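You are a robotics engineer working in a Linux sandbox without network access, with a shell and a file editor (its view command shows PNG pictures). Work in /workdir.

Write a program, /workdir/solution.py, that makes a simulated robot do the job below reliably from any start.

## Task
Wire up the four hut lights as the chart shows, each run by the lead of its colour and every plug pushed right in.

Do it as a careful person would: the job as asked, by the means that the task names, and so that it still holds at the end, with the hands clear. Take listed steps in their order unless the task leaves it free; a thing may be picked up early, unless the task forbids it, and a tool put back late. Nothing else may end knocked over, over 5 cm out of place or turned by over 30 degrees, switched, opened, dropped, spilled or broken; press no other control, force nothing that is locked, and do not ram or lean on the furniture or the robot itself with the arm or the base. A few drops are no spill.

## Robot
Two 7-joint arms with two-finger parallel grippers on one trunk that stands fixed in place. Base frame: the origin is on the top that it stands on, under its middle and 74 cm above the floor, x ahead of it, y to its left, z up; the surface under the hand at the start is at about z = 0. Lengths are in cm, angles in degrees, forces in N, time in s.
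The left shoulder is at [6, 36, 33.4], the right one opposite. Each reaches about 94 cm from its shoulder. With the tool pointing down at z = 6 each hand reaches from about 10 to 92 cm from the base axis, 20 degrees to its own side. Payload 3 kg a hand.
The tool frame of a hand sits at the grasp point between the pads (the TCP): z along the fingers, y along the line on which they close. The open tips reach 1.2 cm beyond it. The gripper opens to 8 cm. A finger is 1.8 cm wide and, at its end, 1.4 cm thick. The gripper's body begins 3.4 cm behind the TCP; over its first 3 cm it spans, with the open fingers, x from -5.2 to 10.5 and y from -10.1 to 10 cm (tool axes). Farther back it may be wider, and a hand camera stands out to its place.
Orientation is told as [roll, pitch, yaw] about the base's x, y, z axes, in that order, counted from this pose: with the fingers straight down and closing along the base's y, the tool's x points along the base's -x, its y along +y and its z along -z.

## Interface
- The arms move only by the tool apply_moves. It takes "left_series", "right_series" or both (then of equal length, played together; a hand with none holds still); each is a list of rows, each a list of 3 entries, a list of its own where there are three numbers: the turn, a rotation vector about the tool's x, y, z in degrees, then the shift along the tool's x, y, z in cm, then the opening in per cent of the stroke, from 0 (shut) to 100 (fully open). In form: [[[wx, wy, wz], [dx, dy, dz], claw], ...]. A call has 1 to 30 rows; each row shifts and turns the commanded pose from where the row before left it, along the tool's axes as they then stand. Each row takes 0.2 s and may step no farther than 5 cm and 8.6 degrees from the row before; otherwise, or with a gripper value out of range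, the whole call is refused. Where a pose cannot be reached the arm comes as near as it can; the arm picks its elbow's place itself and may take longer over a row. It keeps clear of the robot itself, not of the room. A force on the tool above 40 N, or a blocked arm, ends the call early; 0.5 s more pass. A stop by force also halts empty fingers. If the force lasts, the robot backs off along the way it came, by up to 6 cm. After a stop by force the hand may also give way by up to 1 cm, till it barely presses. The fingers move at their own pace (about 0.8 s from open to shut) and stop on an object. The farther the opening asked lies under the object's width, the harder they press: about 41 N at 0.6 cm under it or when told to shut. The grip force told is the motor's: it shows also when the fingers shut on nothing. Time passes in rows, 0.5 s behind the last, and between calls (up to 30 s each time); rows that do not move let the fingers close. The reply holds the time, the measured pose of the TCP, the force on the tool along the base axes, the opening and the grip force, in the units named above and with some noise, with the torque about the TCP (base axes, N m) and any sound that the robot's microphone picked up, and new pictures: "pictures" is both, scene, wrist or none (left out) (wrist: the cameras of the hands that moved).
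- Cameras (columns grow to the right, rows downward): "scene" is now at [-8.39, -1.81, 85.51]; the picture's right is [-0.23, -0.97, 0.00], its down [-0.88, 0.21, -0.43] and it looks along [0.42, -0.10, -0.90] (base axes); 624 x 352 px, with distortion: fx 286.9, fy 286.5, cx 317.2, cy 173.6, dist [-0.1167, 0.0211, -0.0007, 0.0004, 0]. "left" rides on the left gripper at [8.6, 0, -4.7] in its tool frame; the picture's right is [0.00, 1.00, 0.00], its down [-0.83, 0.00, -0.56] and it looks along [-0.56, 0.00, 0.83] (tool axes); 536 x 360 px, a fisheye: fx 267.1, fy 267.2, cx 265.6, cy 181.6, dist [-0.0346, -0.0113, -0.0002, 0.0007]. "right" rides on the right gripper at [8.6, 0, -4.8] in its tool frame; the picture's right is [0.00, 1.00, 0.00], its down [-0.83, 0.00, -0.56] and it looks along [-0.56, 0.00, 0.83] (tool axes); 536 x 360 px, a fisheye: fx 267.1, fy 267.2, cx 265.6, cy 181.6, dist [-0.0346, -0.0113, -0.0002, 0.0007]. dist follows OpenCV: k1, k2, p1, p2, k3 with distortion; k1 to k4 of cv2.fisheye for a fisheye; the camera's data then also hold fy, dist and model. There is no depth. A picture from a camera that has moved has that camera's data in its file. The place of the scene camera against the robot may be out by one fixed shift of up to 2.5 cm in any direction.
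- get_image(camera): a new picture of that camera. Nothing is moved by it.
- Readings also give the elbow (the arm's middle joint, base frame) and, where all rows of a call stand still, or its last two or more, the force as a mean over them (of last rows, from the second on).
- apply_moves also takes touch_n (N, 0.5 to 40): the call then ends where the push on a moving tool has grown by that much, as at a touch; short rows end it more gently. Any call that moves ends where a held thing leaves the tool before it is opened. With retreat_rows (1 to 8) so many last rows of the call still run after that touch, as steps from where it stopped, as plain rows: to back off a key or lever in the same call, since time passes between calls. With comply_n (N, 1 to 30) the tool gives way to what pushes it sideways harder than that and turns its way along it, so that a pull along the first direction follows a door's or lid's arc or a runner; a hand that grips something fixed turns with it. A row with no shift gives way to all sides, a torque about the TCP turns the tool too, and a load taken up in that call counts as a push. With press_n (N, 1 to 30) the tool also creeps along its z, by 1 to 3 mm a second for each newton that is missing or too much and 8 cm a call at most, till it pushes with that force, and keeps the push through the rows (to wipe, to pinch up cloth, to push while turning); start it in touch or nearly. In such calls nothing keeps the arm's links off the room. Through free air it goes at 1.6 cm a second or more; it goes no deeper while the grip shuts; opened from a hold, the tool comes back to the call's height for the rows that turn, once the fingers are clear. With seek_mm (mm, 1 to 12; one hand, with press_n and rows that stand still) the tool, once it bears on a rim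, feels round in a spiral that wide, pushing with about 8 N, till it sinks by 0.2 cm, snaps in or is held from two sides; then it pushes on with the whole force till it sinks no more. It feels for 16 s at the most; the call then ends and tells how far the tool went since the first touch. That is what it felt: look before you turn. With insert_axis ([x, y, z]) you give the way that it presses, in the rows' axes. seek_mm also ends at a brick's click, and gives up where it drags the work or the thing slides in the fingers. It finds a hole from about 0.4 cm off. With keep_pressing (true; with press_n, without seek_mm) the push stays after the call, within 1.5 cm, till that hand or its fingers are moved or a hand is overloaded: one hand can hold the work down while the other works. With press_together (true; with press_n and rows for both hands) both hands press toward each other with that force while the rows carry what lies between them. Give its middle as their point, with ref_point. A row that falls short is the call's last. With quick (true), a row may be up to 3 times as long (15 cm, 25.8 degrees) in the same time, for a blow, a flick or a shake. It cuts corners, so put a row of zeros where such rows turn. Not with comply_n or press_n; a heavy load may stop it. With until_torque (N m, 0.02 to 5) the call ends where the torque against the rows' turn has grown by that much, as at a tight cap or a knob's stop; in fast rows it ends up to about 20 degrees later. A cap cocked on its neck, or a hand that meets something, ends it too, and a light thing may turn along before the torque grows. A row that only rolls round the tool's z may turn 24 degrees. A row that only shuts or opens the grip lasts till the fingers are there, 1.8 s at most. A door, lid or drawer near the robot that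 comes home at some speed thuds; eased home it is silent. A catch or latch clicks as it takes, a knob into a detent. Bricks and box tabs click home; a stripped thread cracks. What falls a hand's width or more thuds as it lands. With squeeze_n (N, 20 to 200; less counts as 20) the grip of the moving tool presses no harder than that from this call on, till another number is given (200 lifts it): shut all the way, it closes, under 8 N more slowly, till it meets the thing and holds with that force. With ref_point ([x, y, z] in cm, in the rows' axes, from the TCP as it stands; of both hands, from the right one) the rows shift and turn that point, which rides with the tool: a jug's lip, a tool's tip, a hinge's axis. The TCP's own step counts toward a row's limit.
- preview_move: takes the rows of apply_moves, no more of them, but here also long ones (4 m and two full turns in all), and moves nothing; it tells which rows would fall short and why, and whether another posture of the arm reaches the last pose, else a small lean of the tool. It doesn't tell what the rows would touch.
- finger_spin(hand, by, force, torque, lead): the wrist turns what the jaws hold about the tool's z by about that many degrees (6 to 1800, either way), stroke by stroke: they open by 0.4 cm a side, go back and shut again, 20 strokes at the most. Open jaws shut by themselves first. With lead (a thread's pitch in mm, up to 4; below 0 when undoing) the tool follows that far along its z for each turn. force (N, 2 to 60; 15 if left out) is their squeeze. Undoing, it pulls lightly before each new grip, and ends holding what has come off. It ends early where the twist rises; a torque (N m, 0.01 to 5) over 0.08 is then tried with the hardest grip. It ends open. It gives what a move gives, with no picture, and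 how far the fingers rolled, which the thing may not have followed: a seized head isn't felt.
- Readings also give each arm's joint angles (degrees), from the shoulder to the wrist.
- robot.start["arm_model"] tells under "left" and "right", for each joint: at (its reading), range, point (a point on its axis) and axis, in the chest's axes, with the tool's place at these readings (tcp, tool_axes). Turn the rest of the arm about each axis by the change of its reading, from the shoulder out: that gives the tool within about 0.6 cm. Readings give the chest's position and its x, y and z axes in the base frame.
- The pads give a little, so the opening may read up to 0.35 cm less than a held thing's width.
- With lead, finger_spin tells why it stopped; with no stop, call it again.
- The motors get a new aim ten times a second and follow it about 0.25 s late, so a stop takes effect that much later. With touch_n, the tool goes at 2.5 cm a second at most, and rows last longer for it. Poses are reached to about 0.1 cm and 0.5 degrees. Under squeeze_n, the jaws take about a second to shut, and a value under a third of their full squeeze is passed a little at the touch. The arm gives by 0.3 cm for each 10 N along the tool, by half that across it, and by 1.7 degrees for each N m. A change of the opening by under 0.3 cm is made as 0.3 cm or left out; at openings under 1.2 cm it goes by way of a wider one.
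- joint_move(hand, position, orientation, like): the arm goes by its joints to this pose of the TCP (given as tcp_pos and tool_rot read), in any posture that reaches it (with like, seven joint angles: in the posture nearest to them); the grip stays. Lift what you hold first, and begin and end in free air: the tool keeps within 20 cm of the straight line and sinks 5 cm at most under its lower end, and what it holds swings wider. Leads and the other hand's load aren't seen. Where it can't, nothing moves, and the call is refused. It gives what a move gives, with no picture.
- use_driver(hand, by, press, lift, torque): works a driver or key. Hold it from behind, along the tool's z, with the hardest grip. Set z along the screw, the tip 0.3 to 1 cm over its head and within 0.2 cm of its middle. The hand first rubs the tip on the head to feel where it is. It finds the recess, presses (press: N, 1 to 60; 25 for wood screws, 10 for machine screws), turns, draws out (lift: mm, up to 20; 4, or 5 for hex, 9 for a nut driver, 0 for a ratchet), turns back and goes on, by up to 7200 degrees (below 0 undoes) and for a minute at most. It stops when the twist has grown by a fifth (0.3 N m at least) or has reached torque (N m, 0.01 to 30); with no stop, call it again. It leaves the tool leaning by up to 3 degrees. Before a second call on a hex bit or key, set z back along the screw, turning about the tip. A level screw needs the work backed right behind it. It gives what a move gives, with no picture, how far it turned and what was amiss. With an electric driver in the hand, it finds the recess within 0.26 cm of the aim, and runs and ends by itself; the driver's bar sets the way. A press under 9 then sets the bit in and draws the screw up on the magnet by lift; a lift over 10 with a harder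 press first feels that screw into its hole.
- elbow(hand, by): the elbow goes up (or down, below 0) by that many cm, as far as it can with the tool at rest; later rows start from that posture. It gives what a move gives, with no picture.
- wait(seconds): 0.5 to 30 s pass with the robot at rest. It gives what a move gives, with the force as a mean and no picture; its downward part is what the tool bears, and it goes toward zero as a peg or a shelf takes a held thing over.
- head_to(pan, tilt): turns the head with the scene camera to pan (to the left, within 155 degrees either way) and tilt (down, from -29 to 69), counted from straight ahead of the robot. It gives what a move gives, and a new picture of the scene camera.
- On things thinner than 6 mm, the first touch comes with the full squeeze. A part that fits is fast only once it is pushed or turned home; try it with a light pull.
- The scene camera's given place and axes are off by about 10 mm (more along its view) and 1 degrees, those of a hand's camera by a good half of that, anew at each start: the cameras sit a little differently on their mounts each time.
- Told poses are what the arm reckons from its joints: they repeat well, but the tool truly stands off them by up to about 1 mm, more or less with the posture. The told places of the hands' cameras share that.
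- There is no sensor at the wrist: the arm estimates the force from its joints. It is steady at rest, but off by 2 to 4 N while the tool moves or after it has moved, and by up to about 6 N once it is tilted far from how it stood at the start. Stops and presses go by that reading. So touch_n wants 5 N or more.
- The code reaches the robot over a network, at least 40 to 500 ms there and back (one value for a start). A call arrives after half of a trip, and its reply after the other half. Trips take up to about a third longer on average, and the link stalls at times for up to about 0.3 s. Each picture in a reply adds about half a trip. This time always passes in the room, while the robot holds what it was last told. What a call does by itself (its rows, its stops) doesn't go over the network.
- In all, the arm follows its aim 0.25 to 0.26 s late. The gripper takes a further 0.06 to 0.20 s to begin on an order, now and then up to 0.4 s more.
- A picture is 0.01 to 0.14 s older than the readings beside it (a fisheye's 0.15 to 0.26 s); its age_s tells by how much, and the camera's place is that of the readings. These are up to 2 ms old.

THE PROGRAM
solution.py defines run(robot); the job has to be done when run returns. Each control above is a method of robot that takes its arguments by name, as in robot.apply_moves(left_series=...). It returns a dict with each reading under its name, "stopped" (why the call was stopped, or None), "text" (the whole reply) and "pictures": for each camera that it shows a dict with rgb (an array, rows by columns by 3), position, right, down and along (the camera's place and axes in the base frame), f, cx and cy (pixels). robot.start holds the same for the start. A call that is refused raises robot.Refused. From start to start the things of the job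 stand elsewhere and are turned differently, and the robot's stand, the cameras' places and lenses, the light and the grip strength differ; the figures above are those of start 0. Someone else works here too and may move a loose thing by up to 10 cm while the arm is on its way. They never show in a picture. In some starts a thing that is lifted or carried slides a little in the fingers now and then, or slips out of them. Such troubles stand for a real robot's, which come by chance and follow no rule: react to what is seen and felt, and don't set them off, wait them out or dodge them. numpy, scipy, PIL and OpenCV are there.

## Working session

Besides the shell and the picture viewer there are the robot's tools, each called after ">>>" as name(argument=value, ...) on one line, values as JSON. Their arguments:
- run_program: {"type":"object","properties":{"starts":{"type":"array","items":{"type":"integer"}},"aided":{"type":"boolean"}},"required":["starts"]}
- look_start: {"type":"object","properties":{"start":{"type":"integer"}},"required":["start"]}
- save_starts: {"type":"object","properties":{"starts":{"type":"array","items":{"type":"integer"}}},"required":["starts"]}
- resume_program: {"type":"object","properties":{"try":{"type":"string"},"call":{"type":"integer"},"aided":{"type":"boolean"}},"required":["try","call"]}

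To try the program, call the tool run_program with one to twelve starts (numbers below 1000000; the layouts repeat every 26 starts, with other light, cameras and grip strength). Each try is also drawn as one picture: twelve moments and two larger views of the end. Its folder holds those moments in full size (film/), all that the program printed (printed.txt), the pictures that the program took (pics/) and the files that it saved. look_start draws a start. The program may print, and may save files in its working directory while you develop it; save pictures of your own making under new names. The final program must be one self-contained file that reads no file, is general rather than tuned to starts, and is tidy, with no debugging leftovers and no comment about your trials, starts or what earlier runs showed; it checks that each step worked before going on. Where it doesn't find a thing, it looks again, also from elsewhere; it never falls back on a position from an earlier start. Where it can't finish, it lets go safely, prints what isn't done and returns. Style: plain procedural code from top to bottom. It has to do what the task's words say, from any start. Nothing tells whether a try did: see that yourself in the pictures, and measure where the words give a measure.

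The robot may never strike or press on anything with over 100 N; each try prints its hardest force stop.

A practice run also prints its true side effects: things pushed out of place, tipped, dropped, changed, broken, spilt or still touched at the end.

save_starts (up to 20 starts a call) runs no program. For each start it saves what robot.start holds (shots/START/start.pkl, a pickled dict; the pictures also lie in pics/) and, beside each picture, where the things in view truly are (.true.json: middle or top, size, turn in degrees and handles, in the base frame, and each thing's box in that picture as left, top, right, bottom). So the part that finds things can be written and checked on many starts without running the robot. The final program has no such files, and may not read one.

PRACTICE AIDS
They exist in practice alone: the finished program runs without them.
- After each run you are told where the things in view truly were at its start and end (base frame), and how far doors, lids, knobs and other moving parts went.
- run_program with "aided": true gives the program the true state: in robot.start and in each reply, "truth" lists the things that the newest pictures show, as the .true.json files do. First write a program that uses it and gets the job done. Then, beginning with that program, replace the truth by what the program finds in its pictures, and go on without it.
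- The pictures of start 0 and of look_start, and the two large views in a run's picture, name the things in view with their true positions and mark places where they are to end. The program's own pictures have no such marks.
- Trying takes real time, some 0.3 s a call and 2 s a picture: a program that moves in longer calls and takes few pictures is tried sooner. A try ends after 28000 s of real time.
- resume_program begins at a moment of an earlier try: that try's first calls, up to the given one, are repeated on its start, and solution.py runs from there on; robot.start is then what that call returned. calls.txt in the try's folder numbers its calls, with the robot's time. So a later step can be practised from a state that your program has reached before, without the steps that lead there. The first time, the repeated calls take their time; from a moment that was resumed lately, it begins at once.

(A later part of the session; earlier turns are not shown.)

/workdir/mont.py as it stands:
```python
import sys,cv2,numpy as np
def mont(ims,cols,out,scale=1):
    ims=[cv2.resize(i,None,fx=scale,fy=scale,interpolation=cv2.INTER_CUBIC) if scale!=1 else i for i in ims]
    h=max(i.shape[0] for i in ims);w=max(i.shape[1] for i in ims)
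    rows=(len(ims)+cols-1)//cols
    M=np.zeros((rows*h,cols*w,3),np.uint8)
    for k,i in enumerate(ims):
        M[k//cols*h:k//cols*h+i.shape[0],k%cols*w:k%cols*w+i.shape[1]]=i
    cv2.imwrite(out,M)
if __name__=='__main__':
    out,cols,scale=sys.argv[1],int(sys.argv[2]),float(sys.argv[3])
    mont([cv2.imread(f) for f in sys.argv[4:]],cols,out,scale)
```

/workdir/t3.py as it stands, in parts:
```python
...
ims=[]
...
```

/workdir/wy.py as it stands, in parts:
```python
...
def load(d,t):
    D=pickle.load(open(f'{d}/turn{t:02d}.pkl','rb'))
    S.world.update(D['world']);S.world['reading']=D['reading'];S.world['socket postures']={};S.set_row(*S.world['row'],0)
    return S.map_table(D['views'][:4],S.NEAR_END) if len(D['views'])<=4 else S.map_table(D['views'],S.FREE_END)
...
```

```bash
cd /workdir && cat src/p7_act.py
```

```text
# ---------------------------------------------------------------- doing it

def holds(hand, grip):
    """Whether the shut fingers stand as far apart as what they are meant to hold."""
    return grip["widths"][0] < finger_gap(hand) < grip["widths"][1]


def refit(plug, view, from_behind):
    """How far off a second view shows a plug, and how it dips, which shows from behind; None if nothing fits."""
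    both = [plug["view"], view]
    for views, lift, dip, least in ((both, 0.5, 0, 0.8), (both, 0, 0, 0.8), (both, 0, 25 * from_behind, 0.8),
                                    (both, 0.5, 0, 0.65), (both, 0, 0, 0.65), ([view], 0, 0, 0.65)):
        middle, axis, fit = fit_plug(views, plug["colour"], plug["middle"], plug["yaw"], [1, 1, lift, 30, dip], dip)
        off, dip = middle - plug["middle"], np.degrees(np.arcsin(-axis[2]))
        if fit > least and np.linalg.norm(off[:2]) < 0.8 and dip > 18:
            return off, dip
        if fit > least and np.linalg.norm(off) < 0.8 and off[2] > -0.25:
            return np.r_[off[:2], (off[2] - 0.15) * (off[2] > 0.3)], 0.0
    return None


def points_back(plug, view):
    """Whether a view shows the cord before a plug, and none behind it."""
    ahead, behind = (marks_in(view, patch(plug["middle"], plug["yaw"] + turn, (2.8, 4.0), (-0.9, 0.9)))
                     for turn in (0, 180))
    own = MARK[plug["colour"]]
    return (ahead == own).mean() > 0.1 and (behind == own).mean() < 0.02 and (behind == BARE).mean() > 0.7


def look_again(robot, way):
    """From above a grip, check that the lead still lies there; gives how far off a plug lies, and how it dips."""
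    grip, view = way["grip"], mark_colours(take_view(robot, way["hand"]))
    plug, colour, found = grip["plug"], grip["plug"]["colour"], None
    marks = marks_in(view, patch(grip["point"], grip["yaw"], (-0.6, 0.6), (-0.5, 0.5)))
    own, doubted = (marks == MARK[colour]).mean(), tried(colour, near=grip["point"])
    if own < 0.1 and (marks == BARE).mean() > 0.5 and not doubted:
        raise Setback("it no longer lies there")
    if grip["part"] == "plug" and (marks == UNSEEN).mean() < 0.3:
        if foreign(marks, colour).mean() > max(3 * own, 0.5):
            raise Setback("another lead lies there")
        found = refit(plug, view, bool(way["socket"]))
        if not found and not doubted:
            raise Setback("it does not lie as it did")
    off, dip = found or (np.zeros(3), 0.0)
    if way["socket"] and not dip and points_back(plug, view):
        raise Setback("it points the other way")
    return off, dip


def pick_up(robot, way):
    """Grip the lead and lift it; gives the plug's middle and its axis in the tool's frame."""
    hand, grip = way["hand"], way["grip"]
    call_up(robot, hand)
    set_fingers(robot, hand, grip["gap"])
    travel(robot, hand, way["path"][:1], np.zeros(1), spare=way["approach"])
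    off, dip = look_again(robot, way)
    lean = Rotation.from_rotvec(dip * heading(grip["yaw"] + 90), degrees=True).as_matrix()
    above, (position, axes) = grip["poses"]
    middle = grip["point"] + grip["back"] * heading(grip["yaw"])
    middle, position, axes = middle + off, middle + off + lean @ (position - middle), lean @ axes
    if dip and hand_room(position, axes, grip["gap"]) < 0.3:
        raise Setback("there is no room to grip it as it stands")
    glide(robot, hand, position - 0.6 * axes[:, 2], axes, touch_n=8)
    if glide(robot, hand, position, axes, step=0.07, touch_n=6) > 0.45:
        raise Setback("the fingers met something on their way down")
    set_fingers(robot, hand, 0)
    position, axes = tool_pose(hand)
    if not holds(hand, grip):
        raise Setback("the fingers did not get it")
    if glide(robot, hand, *above, touch_n=12) > 1.5 or not holds(hand, grip):
        raise Setback("it did not come up")
    return axes.T @ (middle - position) * [1, 0, 1], unit(axes.T @ lean @ heading(grip["yaw"]) * [1, 0, 1])


def put_down(robot, hand, poses, gap):
    """From the upper of two poses, lower the lead to the other, let go and rise again."""
    glide(robot, hand, *poses[1], touch_n=8)
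    set_fingers(robot, hand, gap)
    glide(robot, hand, *poses[0])


def straighten(robot, hand, home, axis):
    """Press a plug that sticks aslant in its socket and lead it into line; tells whether it snapped home.

    The line is sought lower down as well, since the plug may sit high in the fingers, and in rings at last."""
    side, shares = np.array([0.0, 1.0, 0.0]), np.linspace(0, 1, 9)[:, None]
    angles = np.pi * shares
    ring = np.sin(angles) * (np.cos(3 * angles) * side + np.sin(3 * angles) * np.cross(axis, side))
    for more, lower, radius in ((-4, 0, 0), (-4, 0, 0), (0, 0.2, 0), (0, 0.45, 0), (0, 0.7, 0), (0, 0.2, 0.15),
                                (5, 0.1, 0.25)):
        position, axes = tool_pose(hand)
        off = np.cross(axis, np.cross(axes.T @ (home - lower * UP - position), axis))
        rows = [(np.zeros(3), shift) for shift in np.diff(1.3 * shares * off + radius * ring, axis=0)]
        reply = play(robot, hand, rows + [STILL] * 3, press_n=PUSH + more, insert_axis=axis.tolist())
        sideways = np.linalg.norm(np.cross(axes @ axis, reading(hand, "contact_force")))
        if "heard: snap" in reply["text"] or reply["stopped"] or sideways > 18:
            break
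    return "heard: snap" in reply["text"]


def push_home(robot, hand, name, held, axis):
    """Put the held plug into a socket, feeling for the hole; tells whether it snapped in."""
    inward, axes = heading(world["row"][1]), tool_pose(hand)[1]
    axes = Rotation.align_vectors([inward], [axes @ axis])[0].as_matrix() @ axes
    above, before, home = (position for position, _ in socket_poses(name, axes, held))
    for spiral, push in ((6, PUSH), (10, PUSH), (10, PUSH + 8)):
        if finger_gap(hand) < 1.0 or glide(robot, hand, before, axes, step=1.2, touch_n=10) > 0.6:
            break
        reply = play(robot, hand, [STILL] * 3, press_n=push, seek_mm=spiral, insert_axis=axis.tolist())
        sank, slid = "it sank" in (reply["stopped"] or ""), (tool_pose(hand)[0] - home) @ inward > 0.5
        if "heard: snap" in reply["text"] or (sank and not slid and straighten(robot, hand, home, axis)):
            set_fingers(robot, hand, GRIP_GAP)
            glide(robot, hand, above, axes)
            return True
        glide(robot, hand, tool_pose(hand)[0] - 1.7 * inward, axes)
        if slid:
            break
    glide(robot, hand, above, axes)
    return False


def do_step(robot, way):
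    """Pick a lead up, carry it, and put it down or plug it in."""
    hand, grip = way["hand"], way["grip"]
    held, axis = pick_up(robot, way)
    travel(robot, hand, *way["goals"], way["leash"], spare=list(way["path"]))
    if not holds(hand, grip):
        raise Setback("it slipped out on the way")
    if not way["socket"]:
        put_down(robot, hand, way["drop"], release_gap(grip))
    elif push_home(robot, hand, way["socket"], held, axis):
        world["seated"].add(way["socket"])
    else:
        raise Setback("it did not go in")


def let_go(robot, way):
    """After a setback: put back what the hand holds, and leave it open and above the table."""
    hand, grip = way["hand"], way["grip"]
    if world["opening"][hand] == 0 and holds(hand, grip) and tool_pose(hand)[0][2] > 3.5:
        try:
            travel(robot, hand, way["path"][:1], np.zeros(1), (*way["leash"][:3], ()))
            above, (position, axes) = grip["poses"]
            put_down(robot, hand, [above, (position + 0.35 * UP, axes)], grip["gap"])
        except Setback:
            glide(robot, hand, tool_pose(hand)[0] * [1, 1, 0] + 2.2 * UP, touch_n=7)
    set_fingers(robot, hand, grip["gap"])
    position, axes = tool_pose(hand)
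    if position[2] < 5.5:
        glide(robot, hand, position - (5.8 - position[2]) / -axes[2, 2] * axes[:, 2])


def look_down(robot, places):
    """Views from above these places, the nearest first, by the working hand as far as it gets there."""
    views = []
    while places:
        here = tool_pose(world["hands"][0])[0]
        place = places.pop(int(np.argmin([np.linalg.norm(place - here) for place in places])))
        for hand in world["hands"]:
            try:
                call_up(robot, hand)
                views.append(mark_colours(look_at(robot, hand, place, 0, 6, 27, leeway=2)))
                break
            except Setback:
                continue
    return views


def survey(robot, turn, behind, alongs):
    """Views of a stretch of the table; the places to look from differ a little from turn to turn."""
    shift = (0, 3, -3)[turn % 3]
    return look_down(robot, [on_row(behind - shift / 3, along + shift) for along in alongs])


def looks_seated(views, colour, name):
    """Whether the views show a plug in this socket, and no farther out than one that is pushed right in."""
    socket, yaw = at_socket(name), world["row"][1]
    for view in views:
        marks = marks_in(view, patch(socket, yaw, (-3.3, -2.1), (-0.25, 0.25)))
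        if np.linalg.norm(view["place"] - socket) < 40 and (marks == BARE).mean() > 0.55:
            return False
    view = best_view(views, at_socket(name, 2.8))
    middle, _, fit = fit_plug([view], colour, at_socket(name, BARREL_HALF), yaw, [1, 0.3, 0, 0, 0])
    return fit < 0.5 or row_coordinates(middle)[0] > -BARREL_HALF - 0.35


def press_again(robot, name):
    """Feel for the plug in a socket and press it right in; a socket that is found empty counts as free again."""
    tilt, hand = min(itertools.product(GRIP_BEHIND, HANDS), key=lambda pair: (
        socket_postures(pair[1], name, pair[0])[1].min(initial=99) + 0.25 * (pair[1] != world["hands"][0])))
    call_up(robot, hand)
    set_fingers(robot, hand, GRIP_GAP)
    travel(robot, hand, *socket_postures(hand, name, tilt))
    axes, inward = tool_pose(hand)[1], heading(world["row"][1])
    above, _, home = (position for position, _ in socket_poses(name, axes, in_hand(tilt)))
    glide(robot, hand, home - 0.3 * inward + 2.5 * UP, axes, touch_n=8)
    if glide(robot, hand, home - 0.3 * inward, axes, step=0.5, touch_n=8) < 0.6:
        set_fingers(robot, hand, 0)
        if finger_gap(hand) > 1.0:
            play(robot, hand, [STILL] * 12, press_n=PUSH + 2, insert_axis=(axes.T @ inward).tolist())
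        else:
            world["seated"].remove(name)
        set_fingers(robot, hand, GRIP_GAP)
    glide(robot, hand, above, axes)


def mind_seated(robot, views):
    """See to a plug that no longer looks pushed right in; tells whether there was one."""
    for colour in world["wiring"]:
        for name in seated_ends(colour):
            if tried("press", name) < 2 and not looks_seated(views, colour, name):
                world["tried"].append(({"press", name}, at_socket(name)))
                press_again(robot, name)
                return True
    return False


def press_all(robot):
    """Press every plug once more: a tug on its cord may have drawn it out by less than the pictures show."""
    for name in SOCKETS:
        for _ in range(2):
            try:
                press_again(robot, name)
                break
            except Setback:
                continue


def find_row(robot):
    """Place the row roughly by the scene camera, turning the head if it has to."""
    found = spot_row(camera_view(robot.start["pictures"]["scene"]))
    for pan, tilt in ((0, 60), (-25, 55), (20, 55), (0, 45), (-40, 65), (35, 65)):
        found = found or spot_row(camera_view(note(robot.head_to(pan=pan, tilt=tilt))["pictures"]["scene"]))
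    if not found:
        raise Setback("the huts do not show")


def look_round(robot, hand, farther):
    """Views of this hand's half of the row from many sides."""
    views, side = [], 1 if hand == "left" else -1
    call_up(robot, hand)
    for behind, along, yaw, slant in ((-11, 24, 0, 0), (0, 24, 0, 40), (0, 14, 30, 50), (0, 4, 0, 50), (0, 0, -35, 40),
                                      (-8, 0, -70, 10), (-8, 0, 60, 10)):
        target = on_row(behind, side * (along + farther), 4)
        try:
            views.append(look_at(robot, hand, target, side * yaw, slant, 23 + farther))
        except Setback:
            continue
    return views


def get_ready(robot):
    """Draw both hands out between the chart and the shelf, learn how their cameras sit, and place the row exactly."""
    for hand in HANDS:
        set_fingers(robot, hand, GRIP_GAP)
        glide(robot, hand, tool_pose(hand)[0] * [1, 1, 0] + 30.5 * UP, touch_n=12)
        glide(robot, hand, np.minimum(tool_pose(hand)[0], [on_row(2, 0)[0], 99, 99]), touch_n=12)
    views = {hand: [] for hand in HANDS}
    for farther in (0, 3, -2):
        for hand in HANDS[::-1]:
            views[hand] += look_round(robot, hand, farther)
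        errors = {hand: mount_error(views[hand]) for hand in HANDS}
        if all(error is not None for error in errors.values()):
            world["mount"] = errors
            if find_sockets([camera_view(view, errors[hand]) for hand in HANDS for view in views[hand]
                             if view["along"][0] > 0.4]):
                return
    raise Setback("the sockets do not show well enough")


def find_wiring(robot):
    """Read the chart, from another place and with the other hand if it has to."""
    for hand, (along, distance) in itertools.product(HANDS, ((0, 32), (-8, 32), (8, 35))):
        try:
            call_up(robot, hand)
            world["wiring"] = read_chart(look_at(robot, hand, on_row(20, along, 13), 0, 62, distance))
        except Setback:
            continue
        if world["wiring"]:
            return
    raise Setback("the chart can't be read")


def take_step(robot, way):
    """Do a step, and remember it if it seated no plug, so that the next try is made in another way."""
    grip = way["grip"]
    try:
        do_step(robot, way)
    except Setback:
        let_go(robot, way)
    if way["socket"] not in world["seated"]:
        tags = {grip["plug"]["colour"], grip["part"], grip["tilt"], way["hand"], way["socket"] or "tow"}
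        world["tried"].append((tags, grip["point"]))


def wire_up(robot):
    """Look, take the best step, and look again, till all plugs are felt and seen to sit in their sockets."""
    idle, pressed = 0, False
    for turn in range(100):
        try:
            views = survey(robot, turn, -9.7, (53, 27, 1, -25))
            if views and mind_seated(robot, views):
                continue
        except Setback:
            continue
        if len(world["seated"]) == len(SOCKETS):
            if pressed:
                return
            press_all(robot)
            pressed = True
            continue
        table = map_table(views, NEAR_END)
        if idle or due_lead_missing(table):
            table = map_table(views + survey(robot, turn, -4, (78, 104)), FREE_END)
        world.setdefault("berths", share_out_berths(table))
        way = choose_step(table)
        if way:
            take_step(robot, way)
            idle, pressed = 0, False
        elif idle == 5:
            return
        else:
            idle += 1


def stand_clear(robot):
    """Leave both hands open and well away from the work."""
    for hand in world["hands"]:
        try:
            set_fingers(robot, hand, max(finger_gap(hand), GRIP_GAP))
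            if "row" in world:
                park(robot, hand)
        except (Setback, robot.Refused):
            glide(robot, hand, np.maximum(tool_pose(hand)[0], [-99, -99, 18]), touch_n=10)


def run(robot):
    world.clear()
    world.update({"reading": robot.start, "opening": {hand: 100.0 for hand in HANDS}, "hands": HANDS, "seated": set(),
                  "mount": {hand: np.zeros(6) for hand in HANDS}, "tried": [], "socket postures": {},
                  "refused": {hand: np.full((1, 7), 999.0) for hand in HANDS},
                  "white": {hand: np.ones(3) for hand in HANDS}})
    try:
        find_row(robot)
        get_ready(robot)
        find_wiring(robot)
        wire_up(robot)
    except (Setback, robot.Refused) as why:
        print(f"Had to stop: {why}.")
    stand_clear(robot)
    empty = [name for name in SOCKETS if name not in world["seated"]]
    print(f"Not done: no plug is in {', '.join(empty)}." if empty else "All ten plugs are pushed right in.")
```

```bash
cd /workdir && ls runs/044_start80026 && ls runs/044_start80026/pics | grep png | tr '\n' ' ' | cut -c1-3000; echo; cat runs/044_start80026/printed.txt | tail -30; cat rb2.py; cat raw.py; cat tm.sh
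```

```text
calls.txt
film
film.png
pics
printed.txt
solution.py
000_left.png 000_right.png 000_scene.png 015_right.png 018_right.png 022_right.png 025_right.png 029_right.png 032_right.png 036_right.png 047_left.png 051_left.png 054_left.png 058_left.png 061_left.png 065_left.png 069_left.png 073_left.png 076_left.png 080_left.png 083_left.png 089_left.png 096_left.png 1011_left.png 1014_left.png 1017_left.png 1020_left.png 1027_left.png 1036_left.png 1039_left.png 1042_left.png 1045_left.png 1050_left.png 1062_left.png 1065_left.png 1069_left.png 1072_left.png 1079_left.png 1091_left.png 1094_left.png 1097_left.png 1100_left.png 1107_left.png 1119_left.png 1122_left.png 1125_left.png 1129_left.png 1135_left.png 1138_left.png 1141_left.png 1144_left.png 1147_left.png 1153_left.png 115_left.png 1165_left.png 1168_left.png 1171_left.png 1174_left.png 1181_left.png 118_left.png 1196_left.png 1199_left.png 1202_left.png 1205_left.png 1213_right.png 1227_right.png 122_left.png 1230_right.png 1233_right.png 1236_right.png 1250_left.png 1256_left.png 1259_left.png 125_left.png 1263_left.png 1266_left.png 1280_left.png 1283_left.png 1286_left.png 1291_left.png 1296_left.png 1305_left.png 1308_left.png 1311_left.png 1314_left.png 1320_left.png 1328_left.png 1331_left.png 1335_left.png 1338_left.png 134_left.png 1352_left.png 1355_left.png 1358_left.png 1361_left.png 1370_right.png 1384_right.png 1387_right.png 1390_right.png 1393_right.png 1406_left.png 1415_left.png 1418_left.png 1421_left.png 1424_left.png 1432_right.png 1447_right.png 1450_right.png 1453_right.png 1456_right.png 1462_right.png 1482_right.png 1485_right.png 1488_right.png 1491_right.png 1505_left.png 1526_left.png 1529_left.png 1532_left.png 1535_left.png 1538_left.png 153_left.png 1541_left.png 1544_left.png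 1547_left.png 1553_left.png 1556_left.png 1560_left.png 1563_left.png 1566_left.png 1569_left.png 156_left.png 1575_left.png 1578_left.png 1581_left.png 1584_left.png 1587_left.png 1591_left.png 1597_left.png 159_left.png 1600_left.png 1603_left.png 1606_left.png 1609_left.png 1612_left.png 1618_left.png 1621_left.png 1624_left.png 1627_left.png 1630_left.png 1633_left.png 1639_left.png 163_left.png 1642_left.png 170_left.png 184_left.png 187_left.png 190_left.png 194_left.png 200_left.png 218_left.png 221_left.png 224_left.png 228_left.png 236_left.png 253_left.png 256_left.png 260_left.png 263_left.png 266_left.png 269_left.png 277_left.png 289_left.png 292_left.png 295_left.png 301_left.png 313_right.png 331_right.png 334_right.png 337_right.png 341_right.png 352_left.png 393_left.png 396_left.png 399_left.png 402_left.png 406_left.png 418_left.png 421_left.png 424_left.png 428_left.png 433_left.png 444_left.png 447_left.png 450_left.png 456_left.png 460_left.png 471_left.png 474_left.png 478_left.png 481_left.png 489_right.png 505_right.png 508_right.png 511_right.png 515_right.png 520_right.png 537_right.png 540_right.png 543_right.png 546_right.png 564_right.png 567_right.png 570_right.png 575_right.png 581_right.png 594_right.png 597_rig

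Not done: no plug is in 2.
# rebuild the state of a run without log:  rb2.py run  -> run/re.pkl (mount,row,groups of views)
import sys,glob,json,pickle
exec(open('/workdir/final_044.py').read())
def pics(d):
    for f in sorted(glob.glob(d+'/pics/*.json'),key=lambda f:int(f.split('/')[-1].split('_')[0])):
        hand=f.split('_')[-1][:-5];n=int(f.split('/')[-1].split('_')[0])
        J=json.load(open(f));rgb=cv2.imread(f[:-4]+'png')[...,::-1].copy()
        p={k:(np.array(v) if isinstance(v,list) else v) for k,v in J.items()};p['rgb']=rgb;p.setdefault('f',p.get('fx'));p['n']=n
        if hand!='scene':
            cam=np.array([[0,1,0],[-.826,0,-.5635],[-.5635,0,.826]]);ax=np.array([p['right'],p['down'],p['along']]).T@cam
            p['tool']=(p['position']-ax@CAMERA_PLACE,ax,2.4)
        p['hand']=hand
        yield p
P=list(pics(sys.argv[1]))
assert spot_row(camera_view([p for p in P if p['hand']=='scene'][0]))
Q=[p for p in P if p['n']>0 and p['hand']!='scene']
V={h:[camera_view(p) for p in Q[:14] if p['hand']==h] for h in HANDS}
print({h:len(V[h]) for h in V})
mount={h:mount_error(V[h]) for h in HANDS};print(mount)
print(find_sockets([camera_view(v,mount[h]) for h in HANDS for v in V[h] if v['along'][0]>0.4]),world['row'])
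pickle.dump(dict(mount=mount,row=world['row'],views={p['n']:camera_view(p,mount[p['hand']]) for p in Q}),open('/tmp/re.pkl','wb'))
import sys,pickle,cv2,numpy as np,glob
from mont import mont
d=sys.argv[1];ims=[]
for a in sys.argv[2:]:
    if a[0]=='h':
        v,p=pickle.load(open(sorted(glob.glob(d+'/d*hover.pkl'))[int(a[1:])],'rb'));V=[v]
    else:
        t,_,k=a.partition(':');V=pickle.load(open(d+'/turn%02d.pkl'%int(t),'rb'))['views']
        V=sorted(V,key=lambda v:-v['place'][1])
        if k: V=[V[int(k)]]
    for v in V:
        i=v['rgb'][::-1,::-1,::-1].copy();cv2.putText(i,a,(4,18),0,.6,(255,0,255),2);ims.append(i)
mont(ims,3,'v/b.png',1.1)
d=$1; a=$2; b=$3; f=""; for i in $(seq $a $b); do p=$d/turn$(printf %02d $i).png; [ -f $p ] && f="$f $p"; done; python mont.py v/a.png ${4:-3} ${5:-0.8} $f
```

```bash
cd /workdir && cat src/p5_leads.py; cat src/p0_head.py
```

```text
# ---------------------------------------------------------------- seeing the leads

BARE, UNSEEN, CELL = 0, 255, 0.125
MARK = {colour: number + 1 for number, colour in enumerate([*HUES, "black"])}
FAN = np.array([heading(angle)[:2] for angle in range(0, 360, 6)])


def hidden_pixels(view):
    """Where the picture shows the boxes, the robot's own parts or the rim of the lens."""
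    hidden = np.zeros(view["rgb"].shape[:2], np.uint8)
    hidden[cv2.dilate(np.uint8(cv2.blur(view["rgb"], (5, 5)).max(-1) < 8), np.ones((15, 15))) > 0] = 1
    lattice = np.mgrid[-1:1:2j, -1:1:5j, -1:1:2j].reshape(3, -1).T
    for box in world["boxes"]:
        corners = box[:3] + (lattice * (box[4:] + 0.25)) @ Rotation.from_euler("z", -box[3], degrees=True).as_matrix()
        corners[:, 2] = np.maximum(corners[:, 2], 0)
        if ((corners - view["place"]) @ view["axes"][2]).min() > 0:
            cv2.fillConvexPoly(hidden, cv2.convexHull(np.int32(to_pixels(view, corners))), 1)
    position, axes, gap = view["tool"]
    fingers = hand_balls(gap)[len(HAND_BALLS):]
    parts = np.vstack([np.c_[position + fingers[:, :3] @ axes.T, fingers[:, 3] + 0.45], POSTS + [0, 0, 0, 0.5]])
    for part in parts[(parts[:, :3] - view["place"]) @ view["axes"][2] > parts[:, 3]]:
        sight = unit(part[:3] - view["place"])
        across = unit(np.cross(sight, view["axes"][0] + view["axes"][1]))
        rim = part[:3] + part[3] * FAN @ [across, np.cross(sight, across)]
        cv2.fillConvexPoly(hidden, np.int32(to_pixels(view, rim)), 1)
    return hidden > 0


def tint_of(rgb, table, white):
    """The share of each colour that a pixel lacks against the table; as near to grey as it may be where overexposed."""
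    tint = 1 - rgb / np.where(table > 245, np.float32(white * (table / white).max(-1, keepdims=True)), table)
    return np.where(rgb > 243, tint.min(-1, keepdims=True), tint)


def mark_colours(view):
    """The view with a mark for each pixel: bare table, the colour of a lead, or unseen."""
    def blur(image, spread):
        return cv2.GaussianBlur(np.float32(image), (0, 0), spread)

    hidden, rgb = hidden_pixels(view), blur(view["rgb"], 0.5)
    rays = to_rays(view, np.stack(np.meshgrid(np.arange(rgb.shape[1]), np.arange(rgb.shape[0])), -1))
    behind, along = row_coordinates(view["place"] + rays * view["place"][2] / np.maximum(-rays[..., 2:], 0.02))
    hidden |= (behind > np.where(along > ROW_END + 2, 16, 7)) | (along < SIDE_WALL + 1)
    pixels_per_cm = view["f"] / max(view["place"][2], 13)
    span = 2 * int(1.3 * pixels_per_cm) + 1
    filled = np.where(hidden[..., None], np.median(view["rgb"][~hidden], axis=0), view["rgb"])
    table = np.float32(cv2.medianBlur(np.uint8(filled), 2 * span + 1)) + 1
    for _ in range(2):
        loss = 1 - rgb / table
        covered = np.uint8((loss.max(-1) > 0.4) | (np.ptp(loss, axis=-1) > 0.14))
        bare = ~hidden & (cv2.dilate(covered, np.ones((5, 5))) == 0)
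        weight = blur(bare, 0.7 * pixels_per_cm)[..., None] + 0.02
        table = (blur(rgb * bare[..., None], 0.7 * pixels_per_cm) + 0.02 * table) / weight
    loss = (1 - rgb / table) * ~hidden[..., None]
    deepest = cv2.dilate(blur(loss.max(-1), 0.5), np.ones((7, 7)))
    world["white"][view["hand"]] += table[bare & (table.max(-1) < 240)].sum(0)
    tint = blur(tint_of(rgb, table, world["white"][view["hand"]]) * ~hidden[..., None], 1.3)
    hue = cv2.cvtColor(1 - tint, cv2.COLOR_RGB2HSV)[..., 0]
    marks = np.argmin([abs(wrap(hue - wanted)) for wanted in HUES.values()], axis=0) + 1
    light = rgb.mean(-1) * ~hidden
    around = cv2.morphologyEx(light, cv2.MORPH_CLOSE, cv2.getStructuringElement(cv2.MORPH_ELLIPSE, (span, span)))
    grey = np.ptp(tint, axis=-1) < 0.21 * tint.max(-1)
    marks[grey] = np.where((deepest > 0.45) & (light < 0.7 * around), MARK["black"], BARE)[grey]
    marks[loss.max(-1) < np.clip(0.6 * deepest, 0.24, 0.48)] = BARE
    return dict(view, marks=np.uint8(np.where(hidden, UNSEEN, marks)))


def barrel_outline(view, middle, axis):
    """Pixels all round the outline of a plug's barrel."""
    side = unit(np.cross(axis, UP))
    ring = middle + PLUG_RADIUS * FAN[::2] @ [side, np.cross(side, axis)]
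    centre = to_pixels(view, middle)
    rims = to_pixels(view, np.vstack([ring + BARREL_HALF * axis, ring - BARREL_HALF * axis])) - centre
    return centre + FAN * ((rims @ FAN.T).max(0) / np.maximum(FAN @ FAN.T, 1e-3)).min(1)[:, None]


def dipped(middle, yaw, dip):
    """Middle and axis of a plug whose cord holds its back end up, so that it stands on its nose at this angle."""
    cos, sin, _ = heading(dip)
    height = max(PLUG_RADIUS * cos + BARREL_HALF * abs(sin), PIN_RADIUS * cos + PIN_END * sin)
    return middle + (height - PLUG_RADIUS) * UP, cos * heading(yaw) - sin * UP


def fit_plug(views, colour, middle, yaw, freedom, dip=0.0):
    """Move a plug, as freely as given in x, y, z, yaw and dip, till its outline fits the views.

    Gives its middle, its axis and the share of its outline that fits the last view."""
    fields = []
    for view in views:
        own, scale = view["marks"] == MARK[colour], np.linalg.norm(middle - view["place"]) / view["f"]
        outside = cv2.distanceTransform(np.uint8(~own & (view["marks"] != UNSEEN)), cv2.DIST_L2, 5)
        inside = cv2.distanceTransform(np.uint8(own), cv2.DIST_L2, 5)
        fields.append(cv2.GaussianBlur(outside - inside, (0, 0), 0.8) * scale)

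    def pose(change):
        change = change * freedom
        return dipped(middle + change[:3], yaw + change[3], dip + change[4])

    def outlines(change):
        return [barrel_outline(view, *pose(change))[:, ::-1].T for view in views]

    def misses(change):
        gaps = [ndimage.map_coordinates(field, outline, order=1, mode="nearest")
                for field, outline in zip(fields, outlines(change))]
        return np.r_[np.concatenate(gaps), 0.08 * change]

    change = np.zeros(5)
    for scale in (0.3, 0.1):
        change = least_squares(lambda x: misses(x - 1), change + 1, loss="cauchy", f_scale=scale, diff_step=0.02,
                               max_nfev=25).x - 1
    seen = ndimage.map_coordinates(views[-1]["marks"], outlines(change)[-1], order=0, cval=UNSEEN) != UNSEEN
    fitting = (abs(misses(change)[-5 - len(FAN):-5]) < 0.2) & seen
    return *pose(change), fitting.sum() / max(seen.sum(), len(FAN) / 3)


def marks_in(view, points):
    return ndimage.map_coordinates(view["marks"], to_pixels(view, points)[:, ::-1].T, order=0, cval=UNSEEN)


def on_map(table, values, points, outside):
    cells = np.atleast_2d(points - table["grid"][0, 0])[:, :2].T / CELL
    return ndimage.map_coordinates(values, cells, order=0, cval=outside).reshape(points.shape[:-1])


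def marks_on(table, points):
    return on_map(table, table["marks"], points, UNSEEN)


def foreign(marks, colour):
    """Which marks belong to another lead than this one."""
    return (marks != BARE) & (marks != UNSEEN) & (marks != MARK[colour])


def patch(middle, yaw, along, across):
    """Points that fill a level rectangle, given by its ranges along yaw and across it."""
    steps = [np.linspace(low, high, int((high - low) / 0.15) + 1) for low, high in (along, across)]
    return middle + (steps[0][:, None, None] * heading(yaw) + steps[1][:, None] * heading(yaw + 90)).reshape(-1, 3)


def best_view(views, middle, reach=2.0):
    """The view that shows a place from nearest, with least of it hidden."""
    around = patch(middle, 0, (-reach, reach), (-reach, reach))
    return min(views, key=lambda v: np.linalg.norm(v["place"] - middle) + 40 * (marks_in(v, around) == UNSEEN).mean())


def without_seated(view):
    """The view with the plugs that sit in sockets blanked out."""
    marks = view["marks"].copy()
    for name in world["seated"]:
        for before in (BARREL_HALF, BARREL_HALF + 0.8):
            outline = np.int32(barrel_outline(view, at_socket(name, before), heading(world["row"][1])))
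            cv2.fillPoly(marks, [outline], UNSEEN)
            cv2.polylines(marks, [outline], True, UNSEEN, 3)
    return dict(view, marks=marks)


def map_table(views, end):
    """The table from above up to this end, each place as the nearest view shows it, and the loose plugs on it."""
    views = [without_seated(view) for view in views]
    origin = world["row"][0]
    grid = level_grid(np.arange(3, origin[0] + 14, CELL), origin[1] + np.arange(SIDE_WALL, end, CELL), 0.3)
    marks, nearest = np.full(grid.shape[:2], UNSEEN, np.uint8), np.full(grid.shape[:2], 52.0)
    for view in views:
        pixels = to_pixels(view, grid).astype(np.float32)
        shown = cv2.remap(view["marks"], pixels[..., 0], pixels[..., 1], cv2.INTER_NEAREST, borderValue=UNSEEN)
        distance = np.linalg.norm(grid - view["place"], axis=-1)
        better = (shown != UNSEEN) & (distance < nearest)
        marks[better], nearest[better] = shown[better], distance[better]
    crowding = {colour: cv2.GaussianBlur(np.float32(foreign(marks, colour)), (0, 0), 1.5 / CELL) for colour in MARK}
    table = {"grid": grid, "marks": marks, "crowding": crowding, "views": views}
    table["plugs"] = [plug for colour in MARK for plug in find_plugs(table, colour)]
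    return table


def plug_near(views, colour, middle):
    """The plug that best fits a blob: its boot and cord tell which way its pin points."""
    def share(view, yaw, along, across):
        return (marks_in(view, patch(middle, yaw, along, across)) == MARK[colour]).mean()

    def tail(yaw):
        behind = best_view(views, middle - 2.6 * heading(yaw), 0.8)
        return max(share(one, yaw, (-3.4, -1.9), (-0.6, 0.6)) for one in (view, behind))

    view = best_view(views, middle)
    yaw = max(range(0, 180, 10), key=lambda yaw: share(view, yaw, (-2.1, 2.1), (-0.45, 0.45)))
    middle, axis, fit = fit_plug([view], colour, middle, yaw, [1, 1, 0, 30, 0])
    yaw = yaw_of(axis)
    tails = [tail(yaw), tail(yaw + 180)]
    barrel = marks_in(view, patch(middle, yaw, (-1.1, 1.1), (-0.5, 0.5)))
    return {"colour": colour, "middle": middle, "yaw": wrap(yaw + 180 * np.argmax(tails)), "view": view,
            "fit": fit * (barrel != BARE).mean() * (barrel != UNSEEN).mean(), "tail": min(np.ptp(tails), 0.25),
            "covered": foreign(barrel, colour).mean()}


def find_plugs(table, colour):
    """The loose plugs of one lead: blobs much thicker than a cord."""
    thick = cv2.GaussianBlur(np.float32(table["marks"] == MARK[colour]), (0, 0), 0.4 / CELL)
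    found, plugs = [], []
    while thick.max() > 0.65 and len(found) < 8:
        cell = np.unravel_index(thick.argmax(), thick.shape)
        blob = np.linalg.norm(table["grid"] - table["grid"][cell], axis=-1) < 1.8
        middle = table["grid"][blob & (thick > 0.6)].mean(0) * [1, 1, 0] + PLUG_RADIUS * UP
        thick[blob] = 0
        found.append(plug_near(table["views"], colour, middle))
    for plug in sorted(found, key=lambda plug: -plug["fit"] - plug["tail"]):
        if plug["fit"] > 0.5 and all(box_distance(plug["middle"], plug_block(other)[None]) > 0.5 for other in plugs):
            plugs.append(plug)
    return plugs[:2 - len(seated_ends(colour))]


def plug_block(plug):
    return block(plug["middle"] - 0.2 * heading(plug["yaw"]), plug["yaw"], [4.0, 1.3, 1.4])


def seated_ends(colour):
    return [name for name in world["wiring"][colour] if name in world["seated"]]


def trace_cord(table, colour, ends):
    """Points on a lead's cord, the cord's direction at each, and the length of cord from each end to each point."""
    pixels = table["grid"][table["marks"] == MARK[colour]] * [1, 1, 0]
    points, yaws = [end * [1, 1, 0] for end in ends], [0.0] * len(ends)
    for i in np.unique(np.round(pixels / 1.2), axis=0, return_index=True)[1]:
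        near = pixels[np.linalg.norm(pixels - pixels[i], axis=1) < 1.0]
        if len(near) > 20:
            spread, axes = np.linalg.eigh(np.cov(near[:, :2].T))
            if spread[1] > 6 * spread[0]:
                points.append(near.mean(0))
                yaws.append(yaw_of(axes[:, 1]))
    points = np.array(points)
    hops = np.linalg.norm(points[:, None] - points, axis=-1) + 1e-3
    lengths = dijkstra(hops + 0.1 * np.maximum(hops - 2.5, 0) ** 2, indices=range(len(ends)))
    return points[len(ends):], np.array(yaws[len(ends):]), lengths[:, len(ends):]
"""Wire up four hut lights: every lead's two plugs go into the sockets that the chart names.

The robot places the row of boxes and reads the chart. Then it looks over the table and takes one step, again and
again: it draws a lead aside or into reach, or it picks a plug up and pushes it into its socket till it snaps in.

Lengths are in cm, angles in degrees, forces in N, all in the robot's base frame.
"""
import heapq
import itertools

import cv2
import numpy as np
from scipy import ndimage
from scipy.linalg import block_diag
from scipy.optimize import least_squares
from scipy.sparse.csgraph import dijkstra
from scipy.spatial.distance import cdist
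from scipy.spatial.transform import Rotation

HANDS = ("left", "right")
OTHER = {"left": "right", "right": "left"}
UP = np.array([0.0, 0.0, 1.0])

# A plug, measured along its axis from the middle of its barrel.
PLUG_RADIUS, PIN_RADIUS, BARREL_HALF, PIN_END, BOOT_END = 0.7, 0.2, 1.3, 2.2, -2.3
CORD_LENGTH = 48.5

# The row of boxes, measured along its front from the dimmer's middle socket to the left.
SOCKETS = {"red hut": 33.5, "yellow hut": 24.5, "cells": 15.5, "IN": 8.0, "1": 4.0, "2": 0.0, "3": -4.0, "4": -8.0,
           "green hut": -20.0, "blue hut": -30.0}
SOCKET_HEIGHT, ROW_END = 2.6, 37.0

# The table, measured in the same way: its right end, the end of the part that is worked on, and of its free part.
SIDE_WALL, NEAR_END, FREE_END = -45.5, 78.0, 128.5

# What the program knows: filled in by run().
world = {}


class Setback(Exception):
    """A step did not work; the caller may try it in another way."""


def unit(v):
    return v / np.linalg.norm(v, axis=-1, keepdims=True)


def heading(yaw):
    return np.array([np.cos(np.radians(yaw)), np.sin(np.radians(yaw)), 0.0])


def yaw_of(v):
    return float(np.degrees(np.arctan2(v[1], v[0])))


def wrap(angle):
    return (angle + 180) % 360 - 180
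```

```bash
cd /workdir && cat > sv.py <<'E'
import sys,cv2,glob
from mont import mont
d=sys.argv[1];ims=[]
for n in sys.argv[2:]:
    f=glob.glob(d+'/pics/%03d_*.png'%int(n))[0]
    i=cv2.imread(f)[::-1,::-1].copy();cv2.putText(i,n,(4,18),0,.6,(255,0,255),2);ims.append(i)
mont(ims,3,'v/b.png',1.1)
E
python - <<'E'
import json,glob
for f in sorted(glob.glob('/workdir/runs/044_start80026/pics/*.json'),key=lambda f:int(f.split('/')[-1].split('_')[0])):
    n=int(f.split('/')[-1].split('_')[0])
    if 460<=n<=760:
        J=json.load(open(f));print(f.split('/')[-1],[round(x) for x in J['position']],end=' | ')
E
python sv.py runs/044_start80026 481 489 505 515 520 537 540 575 581
```

```text
460_left.json [19, 0, 10] | 471_left.json [28, -16, 27] | 474_left.json [29, -44, 29] | 478_left.json [28, 10, 27] | 481_left.json [28, 36, 27] | 489_right.json [24, 31, 9] | 505_right.json [27, -13, 27] | 508_right.json [27, 14, 27] | 511_right.json [27, 41, 27] | 515_right.json [27, -38, 27] | 520_right.json [22, -26, 6] | 537_right.json [26, -35, 27] | 540_right.json [26, -9, 27] | 543_right.json [26, 17, 27] | 546_right.json [27, 45, 29] | 564_right.json [28, -15, 27] | 567_right.json [28, 10, 27] | 570_right.json [28, 38, 27] | 575_right.json [28, -41, 27] | 581_right.json [25, 21, 10] | 594_right.json [27, -12, 27] | 597_right.json [27, 14, 27] | 600_right.json [27, 41, 27] | 604_right.json [27, -38, 27] | 613_left.json [29, 30, 10] | 628_left.json [26, 42, 27] | 631_left.json [26, 16, 27] | 634_left.json [26, -10, 27] | 637_left.json [26, -36, 27] | 643_left.json [44, 47, 9] | 660_left.json [28, -16, 27] | 663_left.json [28, 10, 27] | 666_left.json [28, 36, 27] | 671_left.json [29, -44, 29] | 677_left.json [36, 32, 9] | 697_left.json [27, 13, 27] | 700_left.json [27, -13, 27] |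 703_left.json [27, -40, 27] | 708_left.json [27, 39, 27] | 717_right.json [23, -6, 6] | 728_right.json [26, -9, 27] | 731_right.json [26, 17, 27] | 734_right.json [27, 45, 29] | 738_right.json [26, -35, 27] | 747_left.json [35, -4, 9] | 
```

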